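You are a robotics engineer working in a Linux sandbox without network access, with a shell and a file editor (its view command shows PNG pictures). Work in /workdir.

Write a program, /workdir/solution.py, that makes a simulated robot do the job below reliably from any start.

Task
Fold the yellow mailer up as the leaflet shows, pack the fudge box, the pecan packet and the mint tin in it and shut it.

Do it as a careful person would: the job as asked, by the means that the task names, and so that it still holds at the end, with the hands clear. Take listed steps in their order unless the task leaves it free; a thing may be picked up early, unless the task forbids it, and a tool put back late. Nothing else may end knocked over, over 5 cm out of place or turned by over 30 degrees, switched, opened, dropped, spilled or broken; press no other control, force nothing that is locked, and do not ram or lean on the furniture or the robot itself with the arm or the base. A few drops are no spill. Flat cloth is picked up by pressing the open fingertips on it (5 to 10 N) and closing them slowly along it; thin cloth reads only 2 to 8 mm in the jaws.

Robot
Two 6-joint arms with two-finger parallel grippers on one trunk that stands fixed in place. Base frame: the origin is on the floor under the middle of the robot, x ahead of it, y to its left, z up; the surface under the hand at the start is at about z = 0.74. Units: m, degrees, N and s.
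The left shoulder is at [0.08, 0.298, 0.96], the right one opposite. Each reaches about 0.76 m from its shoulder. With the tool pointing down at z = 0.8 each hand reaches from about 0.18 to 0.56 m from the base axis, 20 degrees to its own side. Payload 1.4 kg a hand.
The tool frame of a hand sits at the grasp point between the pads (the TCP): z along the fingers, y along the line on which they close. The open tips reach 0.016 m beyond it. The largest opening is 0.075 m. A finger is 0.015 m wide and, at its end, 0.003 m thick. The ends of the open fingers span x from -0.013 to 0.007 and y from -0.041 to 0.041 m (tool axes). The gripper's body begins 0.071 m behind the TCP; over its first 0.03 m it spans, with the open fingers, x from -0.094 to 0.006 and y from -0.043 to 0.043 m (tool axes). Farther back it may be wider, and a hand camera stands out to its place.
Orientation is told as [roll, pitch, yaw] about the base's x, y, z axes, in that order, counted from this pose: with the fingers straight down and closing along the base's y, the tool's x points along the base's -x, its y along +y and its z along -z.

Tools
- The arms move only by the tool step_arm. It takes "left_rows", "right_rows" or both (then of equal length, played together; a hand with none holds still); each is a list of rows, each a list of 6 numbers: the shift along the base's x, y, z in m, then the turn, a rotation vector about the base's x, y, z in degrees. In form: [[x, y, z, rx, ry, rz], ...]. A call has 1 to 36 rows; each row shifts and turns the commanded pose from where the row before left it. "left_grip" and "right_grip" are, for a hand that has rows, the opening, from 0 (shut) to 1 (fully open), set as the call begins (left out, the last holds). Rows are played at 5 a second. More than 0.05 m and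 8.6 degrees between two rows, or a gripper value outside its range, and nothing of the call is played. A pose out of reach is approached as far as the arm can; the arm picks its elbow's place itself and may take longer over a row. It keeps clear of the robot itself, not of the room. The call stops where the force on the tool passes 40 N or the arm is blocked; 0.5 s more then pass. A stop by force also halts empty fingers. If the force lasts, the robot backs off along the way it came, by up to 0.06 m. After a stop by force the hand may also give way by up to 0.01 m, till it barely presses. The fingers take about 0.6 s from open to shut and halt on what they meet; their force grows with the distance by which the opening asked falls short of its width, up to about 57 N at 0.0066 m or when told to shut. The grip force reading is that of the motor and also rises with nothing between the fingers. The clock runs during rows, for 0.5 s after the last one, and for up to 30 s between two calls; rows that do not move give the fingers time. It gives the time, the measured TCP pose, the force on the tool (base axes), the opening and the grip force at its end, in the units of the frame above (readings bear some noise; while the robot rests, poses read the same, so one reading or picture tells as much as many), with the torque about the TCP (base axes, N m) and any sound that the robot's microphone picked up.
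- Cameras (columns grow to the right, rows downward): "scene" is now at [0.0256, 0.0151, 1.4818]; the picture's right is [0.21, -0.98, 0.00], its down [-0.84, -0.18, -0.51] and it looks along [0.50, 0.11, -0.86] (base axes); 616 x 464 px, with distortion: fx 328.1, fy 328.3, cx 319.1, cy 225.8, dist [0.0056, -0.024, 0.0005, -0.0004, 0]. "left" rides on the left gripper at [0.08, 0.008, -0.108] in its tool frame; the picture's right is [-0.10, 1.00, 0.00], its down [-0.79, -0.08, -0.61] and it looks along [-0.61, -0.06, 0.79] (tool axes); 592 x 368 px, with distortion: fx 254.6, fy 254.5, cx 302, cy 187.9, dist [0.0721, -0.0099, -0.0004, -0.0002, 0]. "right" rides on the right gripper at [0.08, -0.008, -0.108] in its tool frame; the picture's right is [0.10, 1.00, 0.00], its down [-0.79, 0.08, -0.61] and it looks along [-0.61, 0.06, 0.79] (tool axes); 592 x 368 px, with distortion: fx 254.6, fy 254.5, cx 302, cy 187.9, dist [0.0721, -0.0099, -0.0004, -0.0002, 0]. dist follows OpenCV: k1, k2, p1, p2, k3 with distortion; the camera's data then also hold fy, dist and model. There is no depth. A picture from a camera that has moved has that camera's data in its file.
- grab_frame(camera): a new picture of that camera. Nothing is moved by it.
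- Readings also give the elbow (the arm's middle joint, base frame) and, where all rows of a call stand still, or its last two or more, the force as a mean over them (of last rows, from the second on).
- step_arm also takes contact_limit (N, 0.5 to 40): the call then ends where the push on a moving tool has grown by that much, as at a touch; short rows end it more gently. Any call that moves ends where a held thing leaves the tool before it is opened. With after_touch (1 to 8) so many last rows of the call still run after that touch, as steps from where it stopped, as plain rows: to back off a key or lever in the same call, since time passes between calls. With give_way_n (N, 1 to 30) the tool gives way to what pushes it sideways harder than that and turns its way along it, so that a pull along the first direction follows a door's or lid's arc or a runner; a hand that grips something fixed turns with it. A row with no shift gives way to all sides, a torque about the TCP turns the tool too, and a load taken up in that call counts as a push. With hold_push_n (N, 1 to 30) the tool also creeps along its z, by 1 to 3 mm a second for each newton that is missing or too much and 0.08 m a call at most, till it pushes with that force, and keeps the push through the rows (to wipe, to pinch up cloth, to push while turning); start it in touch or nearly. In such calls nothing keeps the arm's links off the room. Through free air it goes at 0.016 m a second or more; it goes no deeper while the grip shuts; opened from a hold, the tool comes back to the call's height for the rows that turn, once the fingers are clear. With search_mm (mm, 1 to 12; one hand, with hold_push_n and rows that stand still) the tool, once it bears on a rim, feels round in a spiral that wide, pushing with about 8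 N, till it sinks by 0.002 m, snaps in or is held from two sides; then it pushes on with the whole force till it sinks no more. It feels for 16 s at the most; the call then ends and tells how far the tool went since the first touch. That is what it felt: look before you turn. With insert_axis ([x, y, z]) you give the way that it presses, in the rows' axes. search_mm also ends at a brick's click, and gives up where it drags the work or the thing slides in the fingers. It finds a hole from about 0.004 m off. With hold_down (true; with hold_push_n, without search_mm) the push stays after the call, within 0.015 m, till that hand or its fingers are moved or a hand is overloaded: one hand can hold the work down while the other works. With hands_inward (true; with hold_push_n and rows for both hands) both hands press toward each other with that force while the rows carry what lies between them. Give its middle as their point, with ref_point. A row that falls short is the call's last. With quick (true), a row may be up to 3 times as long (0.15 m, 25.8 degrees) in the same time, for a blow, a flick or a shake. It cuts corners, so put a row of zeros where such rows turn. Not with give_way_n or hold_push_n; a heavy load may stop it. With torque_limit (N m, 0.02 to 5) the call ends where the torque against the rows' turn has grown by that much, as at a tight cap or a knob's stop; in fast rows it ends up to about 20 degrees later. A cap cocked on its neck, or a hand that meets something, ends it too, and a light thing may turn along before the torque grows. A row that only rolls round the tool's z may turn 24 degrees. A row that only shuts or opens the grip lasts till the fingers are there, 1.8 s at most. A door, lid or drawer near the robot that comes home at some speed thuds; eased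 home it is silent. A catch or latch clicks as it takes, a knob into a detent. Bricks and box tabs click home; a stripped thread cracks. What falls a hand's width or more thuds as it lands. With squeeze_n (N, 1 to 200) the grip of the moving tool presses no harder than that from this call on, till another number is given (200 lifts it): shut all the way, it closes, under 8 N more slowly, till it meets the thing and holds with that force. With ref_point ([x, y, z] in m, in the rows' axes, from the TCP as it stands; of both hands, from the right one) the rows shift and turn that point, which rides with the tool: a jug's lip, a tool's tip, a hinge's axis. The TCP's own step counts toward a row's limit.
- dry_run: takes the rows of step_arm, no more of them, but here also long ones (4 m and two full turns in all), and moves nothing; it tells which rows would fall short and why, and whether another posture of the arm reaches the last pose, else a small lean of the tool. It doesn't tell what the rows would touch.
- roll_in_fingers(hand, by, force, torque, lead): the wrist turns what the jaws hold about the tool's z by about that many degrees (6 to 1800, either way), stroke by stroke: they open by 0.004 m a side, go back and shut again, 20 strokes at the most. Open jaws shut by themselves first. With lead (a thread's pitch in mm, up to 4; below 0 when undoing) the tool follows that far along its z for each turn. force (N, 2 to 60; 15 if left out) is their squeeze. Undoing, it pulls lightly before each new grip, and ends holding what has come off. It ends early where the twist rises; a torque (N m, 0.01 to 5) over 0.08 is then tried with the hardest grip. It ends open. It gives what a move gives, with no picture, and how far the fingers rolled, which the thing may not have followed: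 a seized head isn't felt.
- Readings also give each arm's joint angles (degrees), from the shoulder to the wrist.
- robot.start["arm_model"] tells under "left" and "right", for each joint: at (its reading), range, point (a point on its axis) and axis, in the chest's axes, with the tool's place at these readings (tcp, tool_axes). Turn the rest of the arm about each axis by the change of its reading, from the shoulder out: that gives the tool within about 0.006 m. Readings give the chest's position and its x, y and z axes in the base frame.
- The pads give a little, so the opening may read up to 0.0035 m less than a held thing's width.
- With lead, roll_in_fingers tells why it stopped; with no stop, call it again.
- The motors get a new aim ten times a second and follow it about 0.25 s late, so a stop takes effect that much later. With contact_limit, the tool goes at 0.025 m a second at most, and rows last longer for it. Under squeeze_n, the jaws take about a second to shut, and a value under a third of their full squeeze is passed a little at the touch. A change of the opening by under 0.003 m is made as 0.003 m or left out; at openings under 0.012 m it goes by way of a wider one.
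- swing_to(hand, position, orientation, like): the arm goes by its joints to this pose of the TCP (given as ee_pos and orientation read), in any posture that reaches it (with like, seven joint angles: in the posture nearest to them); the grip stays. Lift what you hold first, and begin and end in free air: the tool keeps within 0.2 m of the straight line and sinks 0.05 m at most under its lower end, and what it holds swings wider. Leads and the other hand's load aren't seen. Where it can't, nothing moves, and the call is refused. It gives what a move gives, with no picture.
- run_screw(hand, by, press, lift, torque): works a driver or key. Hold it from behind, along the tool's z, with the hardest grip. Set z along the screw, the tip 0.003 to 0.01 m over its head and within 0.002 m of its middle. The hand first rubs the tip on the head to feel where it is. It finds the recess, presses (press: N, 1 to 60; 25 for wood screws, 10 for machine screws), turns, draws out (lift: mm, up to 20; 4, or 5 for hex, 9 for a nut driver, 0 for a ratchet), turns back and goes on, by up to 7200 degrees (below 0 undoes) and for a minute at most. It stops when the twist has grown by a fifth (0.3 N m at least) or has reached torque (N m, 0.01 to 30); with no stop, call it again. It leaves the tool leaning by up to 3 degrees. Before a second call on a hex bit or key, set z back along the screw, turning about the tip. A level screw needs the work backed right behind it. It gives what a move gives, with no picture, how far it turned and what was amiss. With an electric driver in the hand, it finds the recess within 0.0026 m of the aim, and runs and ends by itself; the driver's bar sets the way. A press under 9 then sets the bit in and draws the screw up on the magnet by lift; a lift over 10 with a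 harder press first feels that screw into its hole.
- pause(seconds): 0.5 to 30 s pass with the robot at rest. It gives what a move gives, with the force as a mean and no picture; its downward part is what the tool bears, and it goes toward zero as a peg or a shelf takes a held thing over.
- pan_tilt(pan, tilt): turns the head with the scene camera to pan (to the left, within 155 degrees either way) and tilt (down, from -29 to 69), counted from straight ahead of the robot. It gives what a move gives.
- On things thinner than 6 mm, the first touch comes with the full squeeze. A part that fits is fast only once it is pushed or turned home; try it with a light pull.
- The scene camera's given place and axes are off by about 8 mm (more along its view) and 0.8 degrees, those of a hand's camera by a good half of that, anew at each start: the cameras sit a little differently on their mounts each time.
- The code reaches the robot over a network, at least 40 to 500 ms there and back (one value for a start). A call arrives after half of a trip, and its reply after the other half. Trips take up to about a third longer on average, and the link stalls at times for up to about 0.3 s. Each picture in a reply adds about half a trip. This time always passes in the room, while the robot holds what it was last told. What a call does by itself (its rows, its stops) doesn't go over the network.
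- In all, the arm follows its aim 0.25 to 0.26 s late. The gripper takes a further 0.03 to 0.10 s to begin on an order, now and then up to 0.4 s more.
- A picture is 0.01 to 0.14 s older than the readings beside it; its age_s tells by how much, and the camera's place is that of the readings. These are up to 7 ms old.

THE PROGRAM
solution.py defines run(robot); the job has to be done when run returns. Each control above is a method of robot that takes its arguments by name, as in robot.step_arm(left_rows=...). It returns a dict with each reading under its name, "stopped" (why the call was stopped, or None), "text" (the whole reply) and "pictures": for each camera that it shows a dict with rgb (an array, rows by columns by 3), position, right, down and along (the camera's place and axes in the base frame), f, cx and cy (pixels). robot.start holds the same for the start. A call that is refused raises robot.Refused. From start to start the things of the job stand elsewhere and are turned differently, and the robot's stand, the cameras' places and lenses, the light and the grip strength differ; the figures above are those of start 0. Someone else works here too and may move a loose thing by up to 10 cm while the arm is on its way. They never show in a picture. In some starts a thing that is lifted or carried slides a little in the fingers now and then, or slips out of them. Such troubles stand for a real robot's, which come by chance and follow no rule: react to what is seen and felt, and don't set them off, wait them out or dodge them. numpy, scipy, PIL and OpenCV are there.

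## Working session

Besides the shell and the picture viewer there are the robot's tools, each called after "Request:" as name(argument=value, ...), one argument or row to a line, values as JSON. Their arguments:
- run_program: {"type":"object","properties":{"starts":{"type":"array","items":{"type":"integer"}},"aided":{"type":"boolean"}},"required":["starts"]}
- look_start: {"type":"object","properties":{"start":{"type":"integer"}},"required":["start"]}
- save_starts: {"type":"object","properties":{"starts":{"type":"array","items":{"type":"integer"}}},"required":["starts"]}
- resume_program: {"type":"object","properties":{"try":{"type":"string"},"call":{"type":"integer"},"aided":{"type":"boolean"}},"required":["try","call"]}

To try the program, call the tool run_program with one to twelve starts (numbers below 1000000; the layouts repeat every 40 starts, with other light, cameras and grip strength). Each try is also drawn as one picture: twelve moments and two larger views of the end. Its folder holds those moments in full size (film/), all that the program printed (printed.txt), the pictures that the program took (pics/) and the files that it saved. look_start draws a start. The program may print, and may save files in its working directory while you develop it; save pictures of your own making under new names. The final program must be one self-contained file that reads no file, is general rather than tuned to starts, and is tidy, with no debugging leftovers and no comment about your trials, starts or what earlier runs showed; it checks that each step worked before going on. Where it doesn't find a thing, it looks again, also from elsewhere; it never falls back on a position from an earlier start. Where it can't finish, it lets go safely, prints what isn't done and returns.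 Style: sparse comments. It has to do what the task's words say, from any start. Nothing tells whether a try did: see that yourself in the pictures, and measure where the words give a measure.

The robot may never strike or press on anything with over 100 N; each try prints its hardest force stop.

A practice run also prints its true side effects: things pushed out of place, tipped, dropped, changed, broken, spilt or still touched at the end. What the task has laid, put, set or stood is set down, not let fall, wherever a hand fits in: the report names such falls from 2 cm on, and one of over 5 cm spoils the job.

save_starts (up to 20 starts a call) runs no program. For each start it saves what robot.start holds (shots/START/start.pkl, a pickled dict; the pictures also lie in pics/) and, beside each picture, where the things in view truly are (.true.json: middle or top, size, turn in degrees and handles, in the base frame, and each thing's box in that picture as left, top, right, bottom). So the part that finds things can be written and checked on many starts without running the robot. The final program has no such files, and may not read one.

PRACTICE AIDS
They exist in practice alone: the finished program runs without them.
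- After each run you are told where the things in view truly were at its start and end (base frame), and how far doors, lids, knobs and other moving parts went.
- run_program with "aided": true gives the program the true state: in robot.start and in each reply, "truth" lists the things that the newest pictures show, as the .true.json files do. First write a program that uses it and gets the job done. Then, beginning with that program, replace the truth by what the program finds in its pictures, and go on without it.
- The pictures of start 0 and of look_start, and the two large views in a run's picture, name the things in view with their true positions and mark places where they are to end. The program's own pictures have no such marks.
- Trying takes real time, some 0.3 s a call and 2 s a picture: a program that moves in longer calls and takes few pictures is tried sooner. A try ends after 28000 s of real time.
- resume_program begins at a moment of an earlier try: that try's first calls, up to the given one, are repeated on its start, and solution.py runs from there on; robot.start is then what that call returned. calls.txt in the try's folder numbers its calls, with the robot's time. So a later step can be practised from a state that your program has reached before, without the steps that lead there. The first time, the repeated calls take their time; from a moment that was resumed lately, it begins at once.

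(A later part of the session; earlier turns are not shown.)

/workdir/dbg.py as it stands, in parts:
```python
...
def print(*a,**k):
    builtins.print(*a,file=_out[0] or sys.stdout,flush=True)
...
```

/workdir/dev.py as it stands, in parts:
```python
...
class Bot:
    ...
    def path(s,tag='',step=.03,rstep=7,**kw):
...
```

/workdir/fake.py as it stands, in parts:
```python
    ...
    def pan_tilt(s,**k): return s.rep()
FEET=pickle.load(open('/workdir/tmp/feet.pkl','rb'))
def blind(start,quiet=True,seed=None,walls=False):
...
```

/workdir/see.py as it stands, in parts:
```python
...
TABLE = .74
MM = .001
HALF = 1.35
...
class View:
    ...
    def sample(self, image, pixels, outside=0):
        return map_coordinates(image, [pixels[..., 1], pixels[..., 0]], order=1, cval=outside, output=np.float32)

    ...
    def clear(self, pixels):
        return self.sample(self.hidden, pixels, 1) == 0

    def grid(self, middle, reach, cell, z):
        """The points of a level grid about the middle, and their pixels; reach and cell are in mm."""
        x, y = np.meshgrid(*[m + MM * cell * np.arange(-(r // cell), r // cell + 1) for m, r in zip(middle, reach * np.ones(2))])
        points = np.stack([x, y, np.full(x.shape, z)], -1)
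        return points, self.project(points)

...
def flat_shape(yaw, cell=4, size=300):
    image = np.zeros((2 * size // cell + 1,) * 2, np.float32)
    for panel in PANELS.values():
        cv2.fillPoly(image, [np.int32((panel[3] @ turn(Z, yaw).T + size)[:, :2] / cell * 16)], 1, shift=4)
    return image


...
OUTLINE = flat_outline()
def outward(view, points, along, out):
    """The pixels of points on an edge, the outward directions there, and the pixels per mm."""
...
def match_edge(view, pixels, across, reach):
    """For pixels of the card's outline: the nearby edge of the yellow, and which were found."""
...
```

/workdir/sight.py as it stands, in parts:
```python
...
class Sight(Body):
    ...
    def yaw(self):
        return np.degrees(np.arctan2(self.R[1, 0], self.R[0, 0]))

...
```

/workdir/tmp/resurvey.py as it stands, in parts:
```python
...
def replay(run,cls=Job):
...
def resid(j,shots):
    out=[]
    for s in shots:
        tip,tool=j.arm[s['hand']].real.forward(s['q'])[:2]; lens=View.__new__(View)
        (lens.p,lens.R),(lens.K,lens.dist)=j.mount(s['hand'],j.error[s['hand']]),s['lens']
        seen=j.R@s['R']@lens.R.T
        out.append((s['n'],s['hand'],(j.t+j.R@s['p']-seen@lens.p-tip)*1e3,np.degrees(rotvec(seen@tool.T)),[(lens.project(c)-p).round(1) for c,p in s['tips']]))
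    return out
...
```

```bash
cd /workdir && sed -n 330,647p steps.py
```

```text
    def drag(self):
        way = np.r_[self.lane(.4, 0, self.lay()[2], self.outline())[:2] - self.t[:2], 0]
        self.draw(self.t + .003 * Z, way)
        self.t = self.t + .7 * way
        self.locate()

    def lead(self, wall):
        plan = self.plan_lead(wall)
        if not plan:
            return self.drag()
        _, stages, hand, flap, lean, camera = plan
        self.note('lead', plan[0], np.round(stages[-1], 2), hand, flap.panel, lean, camera)
        self.take(hand, flap, lean, camera)
        stages = [(*stages[0], self.first_bend(flap)), *[(*stage, 85) for stage in stages]]
        self.expect(flap.panel, max(self.angles[flap.panel], 42), 3 if self.angles[flap.panel] > 60 else 10)
        self.carry(hand, lambda bent: flap.grip(bent, 0, lean, camera), stages)
        self.let_go(hand)

    def let_go(self, hand):
        self.say('let go', hand)
        self.release(hand, .04)
        self.holder, self.angles['front'] = None, min(self.angles['front'], 75)
        self.away(hand)
        self.locate()

    def raise_wall(self, wall):
        """By one of its ears, bends a wall well over and brings it back."""
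        for _ in range(5):
            hand = self.ready_hand(wall)
            if hand:
                break
            self.lead(wall)
        else:
            raise Trouble('the mailer could not be turned')
        ear, s = self.ears(wall)[hand], SIGN[hand]
        self.take(hand, ear)
        stages = self.wall_way(hand, wall)
        grip = lambda up, bent: ear.grip(bent, up)
        self.doubts.update({wall: 35, ear.panel: 20})
        self.carry(hand, grip, stages, 2)
        self.say('top', hand)
        self.carry(hand, grip, [*stages[:-4:-1], (self.inland(.4), -.05 * s, 180 - 28 * s, 82, 0) if wall == 'front' else (self.inland(.4), 0, 0, 75, 0)], 0)
        self.expect(wall, 72, 3 if wall == 'front' else 12)
        self.expect(ear.panel, 5, 10 if wall == 'back' else 3)
        self.say('back', hand)
        self.let_go(hand)

    def sweep(self, hand, wall):
        """Pushes an ear in with the fingertips, as far as its crease goes."""
        s, end, up = SIGN[hand], END[wall], self.angles[wall]

        def pose(bent, gap=0):
            R, t = fold({wall: up, f'{hand} {wall} ear': bent})[f'{hand} {wall} ear']
            tip = MM * np.maximum(t + R @ [s * 124, end * 70, -4 - gap], [-np.inf, -np.inf, 11])
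            return self.t + self.R @ tip, self.axes(hand, 55, end * np.interp(bent, [0, 140], [10, -20]), (-1, -.6, .8))
        tip, R = pose(0, 16)
        self.hover(hand, tip, R, 0, self.vector(hand, .045, 0, .07))
        self.move(hand, (tip + self.vector(hand, .045, 0, .005), R), (tip,), step=.015)
        self.say('behind', hand)
        self.move(hand, *map(pose, range(0, 91, 10)), step=.01)
        self.say('90', hand)
        self.move(hand, *map(pose, range(100, 151, 10)), step=.01, hold=1)
        self.say('swept', hand)
        self.move(hand, pose(120, 6), (self.point(hand, 125, end * 18, 30),), (self.point(hand, 160, end * 18, 90),), step=.02)
        self.say('out', hand)

    def fold_ear(self, hand, wall):
        ear = f'{hand} {wall} ear'
        for _ in range(3):
            self.sweep(hand, wall)
            self.expect(ear, 76, 30)
            self.locate()
            if self.angles[ear] > 35:
                return self.expect(ear, 76)
            self.note('TROUBLE', 'ear', ear)
        raise Trouble(f'the {ear} does not stay in')

    def hold_front(self, hand):
        """Takes the front wall, brings the mailer to its place and holds it down; that wall leans out, so its ears are off the sides."""
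        if self.holder == hand:
            return
        if self.holder:
            self.let_go(self.holder)
        flap = HOLDS[hand]
        self.take(hand, flap, 22, -1)
        self.carry(hand, lambda bent: flap.grip(bent, 0, 22, -1), [(*self.lay(), self.first_bend(flap)), (*self.lay(), 78), (self.inland(.4), 0, 0, 78)])
        self.move(hand, (None, None, self.vector(hand, 0, 1.2, -6)), hold=1)
        self.holder, self.angles['front'] = hand, 78
        self.locate()
        self.say('held', hand)

    def right_front(self, hand):
        tip, R = self.arm[hand].place()
        crease, swing = self.point(hand, 0, -54, 0), turn(self.R[:, 0], self.angles['front'] - 89)
        self.move(hand, (crease + swing @ (tip - crease), swing @ R, -6 * Z), step=.004, hold=1)
        self.angles['front'] = 88

    def fold_ears(self, hand):
        self.hold_front(OTHER[hand])
        if self.angles[hand + ' liner'] < 10:
            self.span(hand, LINERS[hand], self.span_place(LINERS[hand], -1, 8))
            self.locate()
        for wall in ('back', 'front'):
            self.fold_ear(hand, wall)
        self.crease_side(hand)
        if hand == LEFT:
            self.away(hand)

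    def press(self, hand, force):
        self.move(hand, (None, None, -force * Z), hold=1)

    def side_pose(self, hand, x, z, elevation=90, lean=28):
        """A pose whose jaws close across the hand's own side of the mailer."""
        back = cos(lean) * slope(elevation, 0) - sin(lean) * Y
        return self.point(hand, x, np.interp(z, [20, 50], [-12, -22]), z), hand_axes(self.vector(hand, *back), self.vector(hand, 0, -1, 0))

    def side_way(self, hand, *stages, **options):
        self.move(hand, *[self.side_pose(hand, *stage) for stage in stages], **{'step': .012, **options})

    def stand(self, hand):
        """Stands a half raised side up between the open jaws and pinches it together with the front ear."""
        self.side_way(hand, (200, 127, 50), grip=.6, step=.03, hold=1)
        self.settle(hand)
        self.side_way(hand, (152, 69, 50), (140, 68, 56), (116, 68, 68, 30), (94, 63, 85, 38), (92, 51, 90, 38), step=.012)
        self.say('stood', hand)
        self.doubts[hand + ' wall'] = 30
        self.right_front(OTHER[hand])
        self.say('front', *HANDS)
        self.pinch(hand, 'side wall')
        if self.width(hand) < .0036:
            raise Trouble(f'the {hand} front ear is not in the fingers')
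        self.expect(hand + ' wall', 88)
        self.press(hand, 8)

    def crease_side(self, hand):
        """Stands a side up and lets it spring back half way; from there it cannot lever the ears up."""
        tip, R = self.side_pose(hand, 237, 10, 42)
        self.hover(hand, tip, R, 0, self.vector(hand, .012, 0, .06))
        self.skim(hand, tip, self.side_pose(hand, 216, 10, 42)[0], R)
        self.say('under', hand)
        self.side_way(hand, (199, 24, 43), (180, 46, 46), *SIDE_WAY, step=.015, hold=3)
        self.say('stood', hand)
        self.side_way(hand, SIDE_WAY[1], (185, 75, 55), (205, 140, 60), step=.02)
        self.expect(hand + ' wall', 42)
        self.expect(hand + ' liner', 24)

    def right_back(self, hand):
        """Brings the back wall upright by its ear; the other side, pressed against its other ear, keeps it so."""
        ear = EARS[hand, 'back']
        up, bent = self.angles['back'], self.angles[ear.panel]
        self.hover(hand, *self.placed(ear.grip(bent, up, 42)), .03, .085 * Z)
        self.move(hand, self.placed(ear.grip(bent, up, 42)), step=.012)
        self.pinch(hand, ear.panel, squeeze=14)
        self.move(hand, *[self.placed(ear.grip(88, a, 42)) for a in np.linspace(up, 90, 6)], (None, None, self.vector(hand, 0, -1.5, -2)), step=.008, hold=1)
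        self.say('upright', hand)
        self.move(OTHER[hand], (None, None, self.vector(OTHER[hand], -4, 0, -11)), hold=2)
        self.release(hand, .025, .07)
        self.move(hand, self.side_pose(hand, 130, 150, 70))
        self.expect('back', 86, 10)

    def crease_rim(self, hand):
        """Stands a half raised side up and bends it over close to its top: under a longer lever, the liner's crease may yield instead."""
        def arc(radius, angle, inward=0, down=0):
            return *self.side_pose(hand, 96 - radius * sin(angle), 69 + radius * cos(angle), 88), self.vector(hand, -inward, 0, -down)
        self.side_way(hand, (225, 140, 50), (238, 40, 44), grip=0, step=.03)
        self.settle(hand)
        self.side_way(hand, (232, 32, 43), (185, 34, 44), (172, 52, 47), *SIDE_WAY, step=.015)
        self.say('stood', hand)
        for radius in (21, 27, 33):
            self.move(hand, arc(radius, 10), step=.006, hold=1)
            self.move(hand, arc(radius, 40, 3, 2), arc(radius, 65, 3, 4.5), step=.004, hold=2)
            self.say('bent', hand)
            if (self.tip(hand) - arc(radius, 65)[0]) @ self.vector(hand, 1, 0, 0) < .009:
                break
        self.follow(hand, [arc(radius, 85, 1, 5), arc(radius, 102, 0, 5)])
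        self.lift(hand, .07 * Z)
        self.expect(hand + ' rim', 50)

    def roll(self, hand):
        """Stands a half raised side up and rolls its liner over the ears, down between the open jaws."""
        self.side_way(hand, (225, 140, 50), (225, 60, 46), grip=.85, squeeze_n=200, step=.03)
        self.settle(hand)
        self.side_way(hand, (165, 54, 50), (110, 59, 50), (93, 68, 50), (74, 75, 52), (68, 74, 70), step=.01, hold=1)
        self.say('stood', hand)
        self.side_way(hand, (74, 66, 82), (80, 54, 92), grip=.044 / .075, step=.004)
        self.say('down', hand)
        self.side_way(hand, (88, 53, 92), grip=.02 / .075, hold=2)
        self.say('narrow', hand)
        self.side_way(hand, (88, 40, 94), grip=.026 / .075, step=.005, hold=1)
        self.say('half', hand)
        self.side_way(hand, (87, 19, 96), step=.006)
        self.say('low', hand)
        self.expect(hand + ' liner', 62)
        for squeeze in (30, 45):
            self.move(hand, (None,), grip=0, squeeze_n=squeeze, hold=7)
            self.say('squeezed', hand)
            if self.width(hand) < .014:
                break
        return .007 < self.width(hand) < .014

    def lock(self, hand):
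        """Drags the liner down in a light grip, so that its tabs go into their slots."""
        drags = 0
        for _ in range(7):
            self.side_way(hand, (89, 27, 94), grip=.016 / .075, squeeze_n=200, hold=1)
            self.say('eased', hand)
            self.move(hand, (None,), grip=0, squeeze_n=9, hold=6)
            self.say('gripped', hand)
            if self.reply[hand + '_gripper_force'] < 17:
                self.move(hand, (None, None, -13 * Z), (self.arm[hand].place()[0] - .012 * Z,), step=.004, hold=1)
                self.say('dragged', hand)
                self.press(hand, 0)
                drags += 1
            if 'click' in self.sounds or drags == 3:
                break
        self.t = self.t + self.R[:, 0] * ((self.tip(hand) - self.point(hand, 90, 0, 0)) @ self.R[:, 0])

    def leave_side(self, hand):
        self.side_way(hand, (90, 40), (90, 88), grip=.3, squeeze_n=200, step=.03)
        self.settle(hand)
        self.say('off', hand)

    def seat(self, hand):
        """Feels for the rim with the fingertips and presses it down."""
        for x in (87, 92, 82):
            self.side_way(hand, (x, 84), grip=0, hold=3)
            self.follow(hand, [(*self.side_pose(hand, x, z), 0 * Z) for z in (78, 72)])
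            self.move(hand, (self.arm[hand].place()[0] - .012 * Z,), step=.004, hold=1)
            self.say('felt', hand)
            if self.tip(hand)[2] > TABLE + .066:
                self.press(hand, 14)
                self.say('seated', hand)
                break
        self.lift(hand, .04 * Z)

    def hold_side(self, hand):
        self.hover(hand, *self.side_pose(hand, 90, 48), .035, .06 * Z)
        self.side_way(hand, (90, 48))
        self.pinch(hand, 'side wall', squeeze=20)
        self.press(hand, 8)
        self.say('holds', hand)

    def try_side(self, hand):
        self.locate()
        if self.angles[hand + ' wall'] < 25:
            self.crease_side(hand)
        if self.angles[hand + ' rim'] < 25:
            self.crease_rim(hand)
        if self.angles[hand + ' wall'] > 75:
            self.side_way(hand, (90, 110), step=.03)
            self.settle(hand)
            self.seat(hand)
        elif self.roll(hand):
            self.lock(hand)
            self.leave_side(hand)
            self.seat(hand)
        else:
            self.leave_side(hand)
        self.side_way(hand, (120, 140, 80), (215, 150, 60), step=.03)

    def close_side(self, hand):
        """Locks this hand's side while the other hand holds the box."""
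        wall, self.sounds = hand + ' wall', ''
        for _ in range(5):
            try:
                self.try_side(hand)
            except Trouble as trouble:
                self.note('TROUBLE', 'side', trouble, self.where())
                self.withdraw(hand)
                self.side_way(hand, (215, 150, 60), step=.03)
            self.expect(wall, 90 if 'click' in self.sounds else 65, 25)
            self.locate()
            if self.angles[wall] > 75 and 'click' in self.sounds:
                for panel, angle in ((wall, 90), (hand + ' rim', 87), (hand + ' liner', 92), ('front', 90), ('back', 90)):
                    self.expect(panel, angle, 2)
                return
            self.sounds = ''
            self.note('TROUBLE', 'not locked', hand)
        raise Hopeless(f'the {hand} side does not lock')

    def fold_left_side(self):
        self.hold_front(LEFT)
        self.locate()
        self.stand(RIGHT)
        self.release(LEFT, .04)
        self.holder = RIGHT
        self.locate()
        self.right_back(LEFT)
        self.close_side(LEFT)

    def fold_right_side(self):
        self.hold_side(LEFT)
        if self.holder == RIGHT:
            self.release(RIGHT, .04, .03)
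            self.move(RIGHT, self.side_pose(RIGHT, 130, 150, 70))
            self.expect('right wall', 46, 10)
        self.holder = LEFT
        self.close_side(RIGHT)
        self.away(RIGHT)

    def centre(self):
        """Slides the box, held by a side, to where its lid is in reach."""
        x, y, yaw = self.lay()
        if self.holder or abs(x - STATION[0]) > .015 or abs(y) > .025 or abs(yaw) > 7:
            hand = self.holder or (LEFT if y > 0 else RIGHT)
            if not self.holder:
                self.hold_side(hand)
            self.slide(hand)

    def slide(self, hand, y=0):
        tip, R = self.side_pose(hand, 90, 48)
        grip = self.R.T @ (tip - self.t), self.R.T @ R
        self.press(hand, 0)
        self.carry(hand, lambda: grip, [self.lay(), (STATION[0], y, 0)])
        self.release(hand, .03, .06)
        self.holder = None
        self.away(hand)
        self.locate()
```

```bash
cd /workdir && ls runs | tr '\n' ' ' | fold -w 200 | tail -22; cat dbg.py | head -80; cat pack.py
```

```text
003_start0 004_start0 005_start0 006_start0 007_start0 008_start0 009_start0 010_start0 011_start0 012_start0 013_start0 014_start0 015_start0 016_start0 017_start0 018_start0 019_start0 020_start0 02
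1_start0 022_start0 022_start13 022_start23 022_start3 023_start0 024_start0 025_start0 026_start0 027_start0 028_start0 029_start0 030_start0 031_start0 032_start0 033_start0 034_start23 034_start3 0
35_start0 036_start0 037_start0 038_start0 039_start0 040_start0 041_start0 042_start0 043_start0 044_start0 045_start0 046_start0 047_start0 048_start0 049_start0 050_start0 051_start0 052_start0 053
_start0 054_start0 055_start0 056_start0 057_start0 058_start0 059_start0 060_start0 061_start0 062_start0 063_start0 064_start0 065_start0 066_start0 067_start0 068_start0 069_start0 070_start0 071_s
tart0 072_start0 073_start0 074_start0 075_start0 076_start0 077_start0 078_start0 079_start0 080_start0 081_start0 082_start0 083_start0 084_start0 085_start0 085_start4 086_start0 087_start0 087_sta
rt4 087_start7 088_start0 089_start0 090_start0 091_start0 092_start0 093_start0 093_start3 093_start4 093_start7 094_start0 095_start3 096_start0 097_start0 098_start0 099_start0 100_start0 101_start
0 102_start0 103_start3 104_start10 104_start11 104_start17 104_start22 104_start25 104_start5 105_start1 105_start10 105_start11 105_start17 105_start2 105_start22 105_start25 105_start5 105_start6 1
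05_start8 106_start1 106_start11 106_start12 106_start17 106_start2 106_start22 106_start25 106_start4 106_start5 106_start6 106_start8 106_start9 107_start9 108_start9 109_start2 110_start10 110_star
t13 110_start14 110_start15 110_start16 110_start18 110_start19 110_start20 110_start21 110_start23 110_start24 110_start26 111_start14 112_start14 113_start14 114_start19 115_start15 115_start16 115_
start27 115_start28 115_start29 115_start30 115_start31 115_start32 115_start33 115_start34 115_start35 115_start39 116_start1 116_start19 116_start39 117_start19 117_start24 117_start25 117_start39 1
18_start40 118_start41 118_start42 118_start43 118_start47 118_start48 118_start49 118_start69 118_start73 118_start76 118_start77 118_start78 119_start1004 119_start1005 119_start1006 119_start1008 1
19_start1011 119_start1012 119_start1014 119_start1017 119_start1020 119_start1022 119_start1025 119_start1039 120_start41 121_start42 122_start2010 122_start2013 122_start2015 122_start2016 122_start
2017 122_start2018 122_start2019 122_start2021 122_start2023 122_start2024 122_start2026 122_start2027 123_start2010 123_start2015 123_start2027 import sys,pickle,glob,os,time,traceback,datetime
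from core import *
from dev import tsum,SH
np.set_printoptions(precision=4,suppress=True,linewidth=200)
def readlog(d):
    f=open((glob.glob(f'/workdir/runs/{d}/log.pkl') or sorted(glob.glob(f'/workdir/runs/{d}*/log.pkl')))[0],'rb'); o=[]
    while True:
        try: o.append(pickle.load(f))
        except Exception: return o
_out=[None]
import builtins
def print(*a,**k):
    builtins.print(*a,file=_out[0] or sys.stdout,flush=True)
class Dbg:
    def dinit(s,resume=None):
        s.n=0; s.log=open('log.pkl','wb'); s.fake=type(s.robot).__name__=='Fake'; s.digest=[]; s.wall0=datetime.datetime.now()
        if not s.fake: _out[0]=open('dbg.txt','w')
        if isinstance(resume,list):
            def gap(r):
                e=[e for e in readlog(r[0]) if e['n']<=r[1]][-1]['d']
                return np.abs(np.array(e['start']['chest position'])-s.robot.start['chest position']).sum()*1e3+sum(np.abs(np.array(e['reply'][h+'_ee_pos'])-s.robot.start[h+'_ee_pos']).sum()*1e3 for h in HANDS)+abs(e['reply']['time']-s.robot.start['time'])/20
            resume=min(resume,key=gap); print('resumed',resume)
        if resume:
            L=readlog(resume[0]); last=[e for e in L if e['n']<=resume[1] and e['name']!='state' or e['n']==resume[1] and len(resume)>2 and e['args']==resume[2]][-1]
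            last=[e for e in L if e['n']<=resume[1]][-1] if len(resume)==2 else last
            pickle.dump(last,s.log)
            s.__dict__.update(last['d']); s.n=resume[1]; s.digest=[]
            b=glob.glob(f'/workdir/runs/{resume[0]}*/backdrop.pkl')
            if b: s.backdrop=pickle.load(open(b[0],'rb')); pickle.dump(s.backdrop,open('backdrop.pkl','wb'))
            if s.fake:
                for h in HANDS: s.robot.c[h]=list(s.arm[h].command); s.robot.q[h]=s.arm[h].q
    def dump(s,name='state',a=None):
        d={k:v for k,v in s.__dict__.items() if k not in('robot','log','n','fake','backdrop','digest','wall0','left_to_do') and not callable(v)}; d['reply']={k:v for k,v in s.reply.items() if k not in('pictures','arm_model')}
        pickle.dump(dict(n=s.n,name=name,args=a,d=d),s.log); s.log.flush()
    def call(s,name,**a):
        r=super().call(name,**a); s.n+=1
        s.dump(name,a)
        if name=='grab_frame' and not s.fake:
            p=r['pictures'][a['camera']]; pickle.dump(p,open(f"p{s.n:03d}_{a['camera']}.pkl",'wb'))
        ex=' '.join(l for l in r['text'].split('\n') if not l.startswith(('time','left_','right_','chest','head','left joints','right joints')))
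        ex=re.sub(r'stops so far: \d+(, the hardest at \d+ N)?','',ex)
        if ex.strip() and name!='grab_frame': print(f'  <{s.n}>',ex[:200])
        return r
    def say(s,tag,*hs):
        o=f'[{s.n}] {tag} '
        for h in hs:
            t=s.tip(h); e=s.arm[h].place()[0]-t; F=np.array(s.reply[h+'_force'])
            if hasattr(s,'R'): t,e,F=s.R.T@(t-s.t),s.R.T@e,s.R.T@F
            o+=f'{h[0]}{np.round(t*1e3).astype(int)} e{np.round(e*1e3).astype(int)} F{np.round(F).astype(int)} w{s.reply[h+"_grip_width"]*1e3:.1f}/{s.reply[h+"_gripper_force"]:.0f} '.replace('  ',' ').replace('  ',' ').replace('[ ','[')
        print(o,'|',tsum(s.reply)); s.dump()
    def truthpose(s):
        for t in s.reply.get('truth',[]):
            if t['name']=='yellow mailer': return np.array([*t['centre'][:2],.74]),turn(Z,t['yaw'])
    def surveyed(s):
        s.gauge=(np.zeros(3),np.eye(3))
        if s.truthpose(): t,R=s.truthpose(); G=s.R@R.T; s.gauge=(s.t-G@t,G); s.note('SURVEY gauge',(s.t-t)*1e3,np.degrees(rotvec(G))[2:],'foot',s.foot[:,:2].ravel())
        pickle.dump(s.backdrop,open('backdrop.pkl','wb'))
    def note(s,*a):
        o=f"[{s.n}] {s.reply.get('time',0):.0f}s "+' '.join(str(np.round(np.array(x,float),2) if isinstance(x,(tuple,np.ndarray)) else x) for x in a); print(o); s.dump('state',str(a[0]))
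        if a[0] in('TROUBLE','END'): s.digest.append(o+' | '+tsum(s.reply))
    def seen(s,shape,share):
        o=f'[{s.n}] see q{share:.2f} '
        if s.truthpose() and hasattr(s,'gauge'):
            t,R=s.truthpose(); t,R=s.gauge[0]+s.gauge[1]@t,s.gauge[1]@R
            e=R.T@(shape.t-t)*1e3; a=wrap(shape.yaw-np.degrees(np.arctan2(R[1,0],R[0,0]))); o+=f'err({e[0]:.1f},{e[1]:.1f},{a:.1f}) '
            if np.linalg.norm(e)+2*abs(a)>9: s.digest.append(o)
        o+=f'moved {np.linalg.norm(shape.t-s.t)*1e3:.0f}/{wrap(shape.yaw-s.yaw()):.0f} '+' '.join(f'{SHORT[n]}~{shape.angles[n]:.0f}' for n,d in s.doubts.items() if d>5)
        print(o,'|',tsum(s.reply))
    def seen_item(s,name,score,middle,yaw):
        o=f'[{s.n}] item {name} {score:.2f} {middle[:2].round(3)} {yaw:.0f}'
        for t in s.reply.get('truth',[]):
            if t['name']==name: o+=f" err{np.round((middle-s.gauge[0]-s.gauge[1]@t['centre'])[:2]*1e3)} {wrap(yaw-t['yaw'],180):.0f} tilt {t['tilt']}"
        print(o)
    def guarded(s,f,*a):
        try: f(*a)
        except Exception as e:
            traceback.print_exc(file=_out[0] or sys.stdout,limit=-3); s.digest.append(f'[{s.n}] FAILED {e!r}')
        s.note('END',s.wall0.strftime('%H:%M:%S'),datetime.datetime.now().strftime('%H:%M:%S'))
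        builtins.print('DIGEST\n'+'\n'.join(x[:170] for x in s.digest[-8:]))
NAMES={'front wall':'front','back wall':'back','lid':'lid','tuck flap':'flap'}
from steps import *

LEAN = 33


def grasp(middle, yaw, lean):
    """The grip across an item whose underside has this middle; the hand leans along it, toward yaw."""
    along = slope(0, yaw)
    return middle + (.006 + .0065 * abs(sin(lean))) * Z - .005 * sin(lean) * along, hand_axes(Z * cos(lean) + along * sin(lean), along)


class Packer(Folder):
    def views(self):
        yield self.look('scene')
        for (x, y, z, pitch), hand in product(((.24, .42, .9, 15), (.26, .2, .92, 15), (.45, .36, .98, -15)), HANDS):
            self.hover(hand, np.array([x, -SIGN[hand] * y, z]), turn(Y, pitch) @ DOWN, 0, 0)
            view = self.look(hand)
            self.away(hand)
            yield view

    def loose(self, view, name):
        """The middle of the item's underside and its turn, if the view shows it on the table outside the box."""
        _, middle, yaw = find_item(view, name, (.47, 0), (340, 620), range(0, 180, 12), 3)
        fits = {other: find_item(view, other, middle, 6, yaw + np.arange(-10, 11, 2), 1) for other in ITEMS}
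        self.seen_item(name, *fits[name])
        outside = (abs((middle - self.t) @ self.R)[:2] > (.1, .06)).any()
        if outside and fits[name][0] >= max(1.15, *[fit[0] for fit in fits.values()]):
            return fits[name][1:]

    def spot(self, *names):
        found = dict.fromkeys(names)
        for view in self.views():
            found = {name: place or self.loose(view, name) for name, place in found.items()}
            if all(found.values()):
                self.items.update(found)
                return
        raise Trouble(f'the {next(name for name in names if not found[name])} is not in sight')

    def grasp_room(self, hand, middle, yaw, lean):
        tip, R = grasp(middle, yaw, lean)
        return self.arm[hand].margin([(tip, R), (tip + .035 * Z, R), (tip - .06 * R[:, 2] + .02 * Z, R)])

    def gap(self, name, place):
        return min([np.linalg.norm(middle - place) for other, (middle, _) in self.items.items() if other != name], default=1)

    def plan_grasp(self, name, leans):
        middle, yaw = self.items[name]
        if self.gap(name, middle) < .085:
            return None
        hands = HANDS if middle[1] > 0 else HANDS[::-1]
        for need in (10, 8 if LEAN in leans else 3):
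            for hand in hands[:1 + (abs(middle[1]) < .1)]:
                for lean in leans:
                    room, best = max((self.grasp_room(hand, middle, a, lean), a) for a in (yaw, yaw + 180))
                    if room > need and (name, lean) not in self.shunned:
                        return hand, best, lean

    def pick(self, name, hand, yaw, lean):
        middle = self.items[name][0]
        tip, R = grasp(middle, yaw, lean)
        self.hover(hand, tip, R, .075, .02 * Z - .06 * R[:, 2])
        self.move(hand, (None,))
        score, middle, yaw = find_item(self.look(hand), name, middle, 20, yaw + np.arange(-24, 25, 2), 1)
        self.seen_item(name, score, middle, yaw)
        if score < 1:
            raise Moved(f'the {name} is not where it was')
        tip, R = grasp(middle, yaw, lean)
        self.follow(hand, [(tip - gap * R[:, 2], R, 0 * Z) for gap in (.04, .03, .022, 0)])
        self.move(hand, (None,), grip=0, squeeze_n=15, hold=6)
        self.say('grip', hand)
        self.check_load(hand, name)
        self.loaded = True
        self.move(hand, (tip + .032 * Z,), step=.02)

    def check_load(self, hand, name):
        if abs(self.width(hand) - MM * ITEMS[name][1]) > .006:
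            raise Trouble(f'the {name} is not in the fingers')

    def set_down(self, hand, name, middle, yaw, lean):
        tip, R = grasp(middle, yaw, lean)
        self.move(hand, (tip + .01 * Z, R), (tip - .002 * Z,), (None, None, -2 * Z), step=.01, hold=1)
        self.say('set', hand)
        self.check_load(hand, name)
        if self.tip(hand)[2] > tip[2] + .009:
            return False
        self.loaded = False
        self.move(hand, (tip, R, 0 * Z), grip=(ITEMS[name][1] + 16) / 75, squeeze_n=200, hold=3)
        return True

    def clearance(self, middle):
        """How far a place is to the side of the room that the mailer needs where it lies and where it is turned."""
        if self.angles['front'] > 25:
            return min(np.linalg.norm(middle[:2] - box) for box in (self.t[:2], STATION)) - .25
        blank = self.t + self.outline() @ self.R.T
        return min(np.linalg.norm(middle[:2] - (.38, 0)) - .36, np.linalg.norm((blank - middle)[:, :2], axis=1).min() - .09, abs(middle[1]) - .24)

    def berth(self, name, hand, lean):
        """A free place at that hand's side, where it can set the item down now and take it for packing later."""
        places = [np.array([x, -SIGN[hand] * y, TABLE]) for x in np.arange(self.edge + .06, min(self.foot[:, 0].min() - .07, .55), .02) for y in np.arange(.26, .47, .02)]
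        places = [p for p in places if self.gap(name, p) > .105]
        places.sort(key=lambda p: np.linalg.norm(p - self.items[name][0]) - 8 * min(self.clearance(p), .02))
        for later, now in ((14, 12), (14, 4), (8, 3)):
            for place in places:
                for yaw in 180 + SIGN[hand] * np.array([20, 45]):
                    if self.grasp_room(hand, place, yaw, LEAN) > later and self.grasp_room(hand, place, yaw, lean) > now:
                        return place, yaw
        raise Trouble(f'there is no room for the {name}')

    def rake(self, name):
        """Draws an item that no hand can grip toward where one can, clear of the others."""
        middle = self.items[name][0]
        goal = np.array([self.inland(.4), np.copysign(.3, middle[1]), TABLE])
        ways = [length * slope(0, heading) for length in (.05, .08, .11) for heading in range(0, 360, 20)]
        way = min(ways, key=lambda way: np.linalg.norm(middle + way - goal) - 2 * sum(min(self.gap(name, middle + way * u), .105) for u in (.5, 1)))
        self.draw(middle + MM * ITEMS[name][2] * Z, way)

    def park(self, name):
        for _ in range(4):
            plan = self.plan_grasp(name, (0, 12, 24, -15, -30))
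            if plan:
                break
            self.rake(name)
            self.shunned.clear()
            self.spot(name)
        else:
            raise Trouble(f'the {name} is out of reach')
        hand, _, lean = plan
        place, yaw = self.berth(name, hand, lean)
        try:
            self.pick(name, *plan)
        except OutOfReach:
            self.shunned.add((name, lean))
            raise
        self.play({hand: self.glide(hand, *grasp(place + .032 * Z, yaw, lean))})
        if not self.set_down(hand, name, place, yaw, lean):
            raise Trouble(f'the {name} does not come down')
        self.lift(hand, .08 * Z)
        self.away(hand)
        self.items[name] = place, yaw

    def clear_table(self):
        self.locate()
        self.spot(*ITEMS)
        for name in sorted(ITEMS, key=lambda name: self.clearance(self.items[name][0])):
            middle = self.items[name][0]
            if self.clearance(middle) < -.01 and self.clearance(self.berth(name, LEFT if middle[1] > 0 else RIGHT, 0)[0]) > self.clearance(middle) + .02:
                self.park(name)
                self.locate()

    def packed(self, name, floor):
        view = self.look('scene')
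        fit = find_item(view, name, self.t, (26, 60), range(0, 180, 10), 2, TABLE + MM * floor)
        self.seen_item(name, *fit)
        centre = view.grid(self.point(LEFT, 0, 8, 0), 15, 3, TABLE + MM * (floor + ITEMS[name][2]))[1]
        if fit[0] < .2 or (view.sample(view.share, centre) < .42).mean() < .25:
            return False
        return floor < 10 or not any(self.loose(other, name) for other in ([view] if fit[0] > 1.1 else self.views()))

    def make_ready(self, name):
        """Sees to it that the item lies where it can be taken with the lean that the box needs."""
        self.spot(name)
        off = self.items[name][0] - self.t
        if np.linalg.norm(off) < .19:
            hand = RIGHT if off[1] > 0 else LEFT
            self.hold_side(hand)
            self.slide(hand, -SIGN[hand] * .12)
        if not self.plan_grasp(name, [LEAN]) or self.clearance(self.items[name][0]) < 0:
            self.park(name)
            self.locate()
            self.spot(name)

    def lay_in(self, name, floor):
        plan = self.plan_grasp(name, [LEAN])
        if not plan:
            raise Trouble(f'the {name} does not lie as it should')
        hand, aim = plan[0], (105 - ITEMS[name][0]) / 4
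        self.pick(name, *plan)
        self.locate()

        def at(x, y, z):
            return grasp(self.point(hand, x, y, z), self.yaw() - 90, LEAN)
        self.play({hand: self.glide(hand, *at(240, -20, 32))})
        self.move(hand, at(170, -20, 38), at(150, -20, 82), at(20, -20, 82), at(0, -5, 82))
        for y in (aim, aim + 8, aim - 8):
            self.move(hand, (*at(0, y, 78), 0 * Z), step=.01, hold=1)
            self.say('over', hand)
            if self.set_down(hand, name, self.point(hand, 0, 13, floor), self.yaw() - 90, LEAN):
                break
        else:
            raise Trouble(f'the {name} does not come down')
        self.move(hand, at(0, 0, floor + 30), at(0, -20, 90), at(160, -30, 110), step=.025)
        self.away(hand)

    def pack(self, name, floor):
        """Lays an item into the box, on what lies there, with its underside so many mm above the table."""
        if not self.packed(name, floor):
            self.make_ready(name)
            self.centre()
            self.lay_in(name, floor)
            self.locate()
            if not self.packed(name, floor):
                raise Trouble(f'the {name} is not in the box')
        del self.items[name]
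```

```bash
cd /workdir && cp sight.py bak/sight_122.py && cp see.py bak/see_122.py && cp job.py bak/job_122.py && cp steps.py bak/steps_122.py && cat > tmp/shotstat.py <<'E'
import sys; sys.path.insert(0,'/workdir'); sys.path.insert(0,'/workdir/tmp')
from resurvey import *
def stats(j,s):
    w=s['view']; w.p,w.R=j.t+j.R@s['p'],j.R@s['R']
    points, along, out = OUTLINE @ j.R.T
    points = j.t + MM * (points + 2 * HALF * Z)
    pixels, across, scale = outward(w, points, along, out)
    front=((points-w.p)@w.R)[:,2]>.02
    vis=w.clear(pixels+4*across)&w.clear(pixels-4*across)&front
    edge,found=match_edge(w,pixels,across,3)
    good=found&(abs(((edge-pixels)*across).sum(1))<2)&vis
    pts,pix=w.grid(j.t,320,4,TABLE+.0027)
    fr=((pts-w.p)@w.R)[...,2]>.03
    ok=w.clear(pix)&fr
    yel=w.sample(w.share,pix)>.42
    sh=flat_shape(j.yaw(),4,320)>0
    return vis.sum(),good.sum(),good.sum()/max(vis.sum(),1),(good*scale[:,0]).sum()/(vis*scale[:,0]).sum(),(yel&sh&ok).sum()/((yel|sh)&ok).sum()
for run in sys.argv[1:]:
    try: j,shots,blank=replay(run)
    except Exception as e: builtins.print(run,'ERR',repr(e)); continue
    builtins.print(run,len(shots))
    for s,(n,h,a,b,c) in zip(shots,resid(j,shots)):
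        st=stats(j,s)
        builtins.print('  S',run,n,h,'vis %d good %d share %.2f wshare %.2f iou %.2f'%st,'res %.1f %.1f'%(np.linalg.norm(a),np.linalg.norm(b)),'tips',*[round(np.linalg.norm(x),1) for x in c],flush=True)
E
R=$(for d in runs/1{04,05,06,10,15,16,17,18,23}_start*; do [ -f $d/log.pkl ] && basename $d; done); echo $R | wc -w; export OMP_NUM_THREADS=1 OPENBLAS_NUM_THREADS=1; time (echo $R | tr ' ' '\n' | xargs -P2 -n 12 python3 tmp/shotstat.py > tmp/shotstat.txt 2>&1); grep -c '  S' tmp/shotstat.txt; grep ERR tmp/shotstat.txt | head; grep '  S' tmp/shotstat.txt | sort -k12 -n | head -40
```

```text
74
712
110_start16 ERR IndexError('list index out of range')
  S 123_start2015 5 left vis 164 good 106 share 0.65 wshare 0.43 iou 0.96 res 9.5 1.7 tips 0.6
  S 110_start14 11 left vis 185 good 98 share 0.53 wshare 0.46 iou 0.92 res 20.5 1.6 tips 0.4 0.6
  S 123_start2015 17 left vis 215 good 173 share 0.80 wshare 0.53 iou 0.89 res 15.7 4.0 tips 0.1
  S 115_start29 5 left vis 185 good 131 share 0.71 wshare 0.58 iou 0.93 res 1.2 0.3 tips 0.5 0.1
  S 110_start23 5 left vis 146 good 122 share 0.84 wshare 0.70 iou 0.98 res 3.6 0.4 tips 0.3
  S 115_start33 5 left vis 208 good 163 share 0.78 wshare 0.70 iou 0.90 res 0.7 0.3 tips 26.7 0.1
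  S 105_start5 21 right vis 204 good 159 share 0.78 wshare 0.71 iou 0.98 res 4.0 0.2 tips 0.7
  S 106_start5 21 right vis 205 good 161 share 0.79 wshare 0.72 iou 0.98 res 4.2 0.3 tips 0.5
  S 115_start35 5 left vis 157 good 127 share 0.81 wshare 0.72 iou 0.98 res 4.2 0.2 tips 0.2
  S 118_start73 17 left vis 212 good 168 share 0.79 wshare 0.73 iou 0.97 res 1.2 0.2 tips 0.4
  S 105_start25 14 left vis 214 good 184 share 0.86 wshare 0.74 iou 0.98 res 3.7 0.4 tips 0.2 0.2
  S 106_start8 5 left vis 204 good 172 share 0.84 wshare 0.74 iou 0.96 res 5.4 0.6 tips 0.2
  S 115_start33 18 left vis 236 good 188 share 0.80 wshare 0.74 iou 0.97 res 1.2 0.2 tips 0.6
  S 118_start69 23 right vis 190 good 146 share 0.77 wshare 0.74 iou 0.94 res 1.0 0.2 tips 0.0
  S 104_start5 21 right vis 205 good 165 share 0.80 wshare 0.75 iou 0.98 res 4.1 0.3 tips 0.4
  S 105_start8 5 left vis 203 good 174 share 0.86 wshare 0.75 iou 0.96 res 6.0 0.5 tips 0.2
  S 110_start15 17 left vis 258 good 218 share 0.84 wshare 0.75 iou 0.95 res 1.0 0.3 tips 0.1
  S 110_start18 27 right vis 149 good 123 share 0.83 wshare 0.75 iou 0.97 res 2.4 0.3 tips 0.6
  S 115_start15 17 left vis 261 good 218 share 0.84 wshare 0.75 iou 0.95 res 0.7 0.3 tips 0.0
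  S 115_start29 21 right vis 177 good 139 share 0.79 wshare 0.75 iou 0.96 res 0.8 0.2 tips 0.1
  S 104_start25 14 left vis 204 good 178 share 0.87 wshare 0.77 iou 0.98 res 3.8 0.3 tips 0.1 0.2
  S 106_start1 24 right vis 145 good 123 share 0.85 wshare 0.77 iou 0.98 res 2.3 0.7 tips 0.2 0.3
  S 110_start18 24 right vis 178 good 155 share 0.87 wshare 0.77 iou 0.97 res 0.7 0.4 tips 0.5 0.3
  S 115_start16 5 left vis 128 good 116 share 0.91 wshare 0.77 iou 0.99 res 4.5 0.7 tips 0.3
  S 110_start20 33 right vis 185 good 160 share 0.86 wshare 0.78 iou 0.97 res 1.8 0.5 tips 0.2
  S 115_start33 25 right vis 173 good 151 share 0.87 wshare 0.78 iou 0.97 res 0.8 0.3 tips 0.1 0.1
  S 117_start25 14 left vis 207 good 182 share 0.88 wshare 0.78 iou 0.98 res 3.8 0.3 tips 0.2 0.2
  S 123_start2027 5 left vis 174 good 150 share 0.86 wshare 0.78 iou 0.84 res 0.7 0.4 tips 0.3
  S 106_start8 17 left vis 201 good 175 share 0.87 wshare 0.79 iou 0.93 res 1.2 0.6 tips 0.1
  S 110_start20 21 right vis 170 good 145 share 0.85 wshare 0.79 iou 0.98 res 2.0 0.1 tips 0.2 0.1
  S 115_start28 27 right vis 179 good 147 share 0.82 wshare 0.79 iou 0.98 res 1.7 0.4 tips 0.1 0.3
  S 118_start73 24 right vis 181 good 159 share 0.88 wshare 0.79 iou 0.97 res 0.7 0.3 tips 0.1 0.0
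  S 118_start77 17 left vis 169 good 144 share 0.85 wshare 0.79 iou 0.98 res 1.8 0.4 tips 0.2
  S 105_start8 17 left vis 203 good 178 share 0.88 wshare 0.80 iou 0.92 res 2.4 1.0 tips 0.1
  S 106_start4 33 right vis 217 good 190 share 0.88 wshare 0.80 iou 0.98 res 1.1 0.4 tips 0.4
  S 110_start24 5 left vis 201 good 163 share 0.81 wshare 0.80 iou 0.95 res 1.0 0.3 tips 0.4 0.1
  S 117_start24 5 left vis 200 good 163 share 0.81 wshare 0.80 iou 0.94 res 0.9 0.3 tips 0.6 0.1
  S 106_start25 24 right vis 204 good 180 share 0.88 wshare 0.81 iou 0.98 res 1.4 0.5 tips 0.1 0.1
  S 106_start25 5 left vis 156 good 132 share 0.85 wshare 0.81 iou 0.98 res 3.4 0.4 tips 0.2
  S 110_start19 8 left vis 164 good 150 share 0.91 wshare 0.81 iou 0.88 res 1.5 0.6 tips 0.1 0.1
real	2m31.523s
user	4m50.982s
sys	0m2.179s
```

```bash
cd /workdir && grep '  S' tmp/shotstat.txt | sort -k16 -n -r | head -25; echo; grep '  S' tmp/shotstat.txt | sort -k14 -n | head -12; grep -v '  S' tmp/shotstat.txt | awk '{print $2}' | sort -n | uniq -c; python3 tmp/resurvey.py 123_start2015
```

```text
  S 110_start14 11 left vis 185 good 98 share 0.53 wshare 0.46 iou 0.92 res 20.5 1.6 tips 0.4 0.6
  S 123_start2015 17 left vis 215 good 173 share 0.80 wshare 0.53 iou 0.89 res 15.7 4.0 tips 0.1
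  S 123_start2015 5 left vis 164 good 106 share 0.65 wshare 0.43 iou 0.96 res 9.5 1.7 tips 0.6
  S 115_start39 30 right vis 217 good 203 share 0.94 wshare 0.93 iou 0.96 res 6.6 0.2 tips 0.4 0.3
  S 117_start39 30 right vis 217 good 203 share 0.94 wshare 0.92 iou 0.96 res 6.4 0.3 tips 0.1 0.2
  S 116_start39 30 right vis 218 good 207 share 0.95 wshare 0.94 iou 0.96 res 6.4 0.3 tips 0.2 0.2
  S 105_start8 5 left vis 203 good 174 share 0.86 wshare 0.75 iou 0.96 res 6.0 0.5 tips 0.2
  S 123_start2015 11 left vis 177 good 171 share 0.97 wshare 0.97 iou 0.94 res 5.6 1.1 tips 0.1 0.2
  S 105_start25 27 right vis 180 good 159 share 0.88 wshare 0.85 iou 0.98 res 5.5 0.3 tips 0.2 33.8
  S 106_start8 5 left vis 204 good 172 share 0.84 wshare 0.74 iou 0.96 res 5.4 0.6 tips 0.2
  S 117_start25 27 right vis 181 good 162 share 0.90 wshare 0.87 iou 0.98 res 5.3 0.2 tips 0.3
  S 104_start25 27 right vis 181 good 159 share 0.88 wshare 0.86 iou 0.99 res 5.2 0.2 tips 0.2 32.7
  S 106_start25 27 right vis 181 good 159 share 0.88 wshare 0.85 iou 0.98 res 5.1 0.2 tips 0.2
  S 115_start28 30 right vis 143 good 139 share 0.97 wshare 0.97 iou 0.98 res 4.8 0.4 tips 0.6 0.5
  S 117_start25 30 right vis 189 good 177 share 0.94 wshare 0.91 iou 0.98 res 4.6 0.3 tips 0.3 0.2
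  S 110_start19 14 left vis 198 good 179 share 0.90 wshare 0.91 iou 0.74 res 4.6 0.3 tips 0.2 0.2
  S 106_start25 30 right vis 192 good 181 share 0.94 wshare 0.92 iou 0.98 res 4.6 0.3 tips 0.4 0.2
  S 104_start25 30 right vis 189 good 175 share 0.93 wshare 0.89 iou 0.98 res 4.6 0.3 tips 0.4 0.2
  S 118_start41 11 left vis 85 good 81 share 0.95 wshare 0.95 iou 0.98 res 4.5 0.4 tips 35.4 0.1
  S 115_start16 5 left vis 128 good 116 share 0.91 wshare 0.77 iou 0.99 res 4.5 0.7 tips 0.3
  S 104_start10 11 left vis 166 good 154 share 0.93 wshare 0.92 iou 0.98 res 4.5 0.5 tips 0.1 0.3
  S 117_start19 14 left vis 196 good 179 share 0.91 wshare 0.93 iou 0.74 res 4.4 0.3 tips 0.3
  S 116_start19 11 left vis 145 good 126 share 0.87 wshare 0.87 iou 0.84 res 4.4 0.2 tips 0.3 0.1
  S 110_start19 11 left vis 146 good 127 share 0.87 wshare 0.87 iou 0.84 res 4.4 0.2 tips 0.4 0.1
  S 106_start22 30 right vis 188 good 176 share 0.94 wshare 0.93 iou 0.78 res 4.4 0.1 tips 0.1 0.2

  S 110_start19 14 left vis 198 good 179 share 0.90 wshare 0.91 iou 0.74 res 4.6 0.3 tips 0.2 0.2
  S 116_start19 14 left vis 199 good 181 share 0.91 wshare 0.92 iou 0.74 res 4.3 0.2 tips 0.0
  S 117_start19 14 left vis 196 good 179 share 0.91 wshare 0.93 iou 0.74 res 4.4 0.3 tips 0.3
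  S 104_start22 30 right vis 188 good 177 share 0.94 wshare 0.93 iou 0.78 res 4.3 0.2 tips 0.2 0.2
  S 106_start22 30 right vis 188 good 176 share 0.94 wshare 0.93 iou 0.78 res 4.4 0.1 tips 0.1 0.2
  S 115_start39 11 left vis 104 good 101 share 0.97 wshare 0.98 iou 0.78 res 2.4 0.3 tips 33.3 0.3
  S 116_start19 30 right vis 158 good 146 share 0.92 wshare 0.89 iou 0.78 res 2.6 0.2 tips 0.2 0.1
  S 116_start39 11 left vis 106 good 102 share 0.96 wshare 0.97 iou 0.78 res 2.5 0.3 tips 33.5 0.3
  S 117_start39 11 left vis 106 good 103 share 0.97 wshare 0.98 iou 0.78 res 2.0 0.2 tips 32.4 0.2
  S 105_start22 30 right vis 185 good 176 share 0.95 wshare 0.94 iou 0.79 res 4.4 0.1 tips 0.2 0.1
  S 110_start19 30 right vis 157 good 149 share 0.95 wshare 0.94 iou 0.79 res 2.8 0.2 tips 0.2 0.1
  S 117_start19 30 right vis 159 good 150 share 0.94 wshare 0.94 iou 0.79 res 2.7 0.1 tips 0.1 0.1
      1 ERR
      4 8
     10 9
     59 10
123_start2015
  5 left [3.2 4.9 7.5] [ 0.7  0.5 -1.5] [-0.4  0.5]
  8 left [-1.  -0.3 -1.5] [-0.3 -0.3  0.2] [ 0.1 -0.1] [-0. -0.]
  11 left [-4.3 -3.1 -1.8] [ 0.1 -1.   0.5] [0.1 0.1] [-0.  -0.2]
  14 left [-0.1 -3.3 -1.9] [ 0.  -0.2  0. ] [-0.1 -0.1] [ 0.  -0.2]
  17 left [14.6  4.3  3.6] [-0.3  0.2 -4. ] [ 0.1 -0. ]
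  21 right [-1.2 -1.3  1. ] [-0.   0.   0.2] [0.2 0.1] [-10.1  11.6]
  24 right [-0.1 -1.3 -0.2] [ 0.3  0.  -0.1] [0. 0.] [ 0.  -0.2]
  27 right [-1.8  1.1 -1.4] [ 0.1 -0.4 -0.3] [0.1 0.1] [-29.6  12.2]
  30 right [3.  0.8 0.2] [ 0.1  0.2 -0.1] [-0.1 -0.2] [ 0.1 -0.5]
  33 right [ 1.  -0.3  0.3] [-0.3  0.2  0.4] [0.1 0.4]
```

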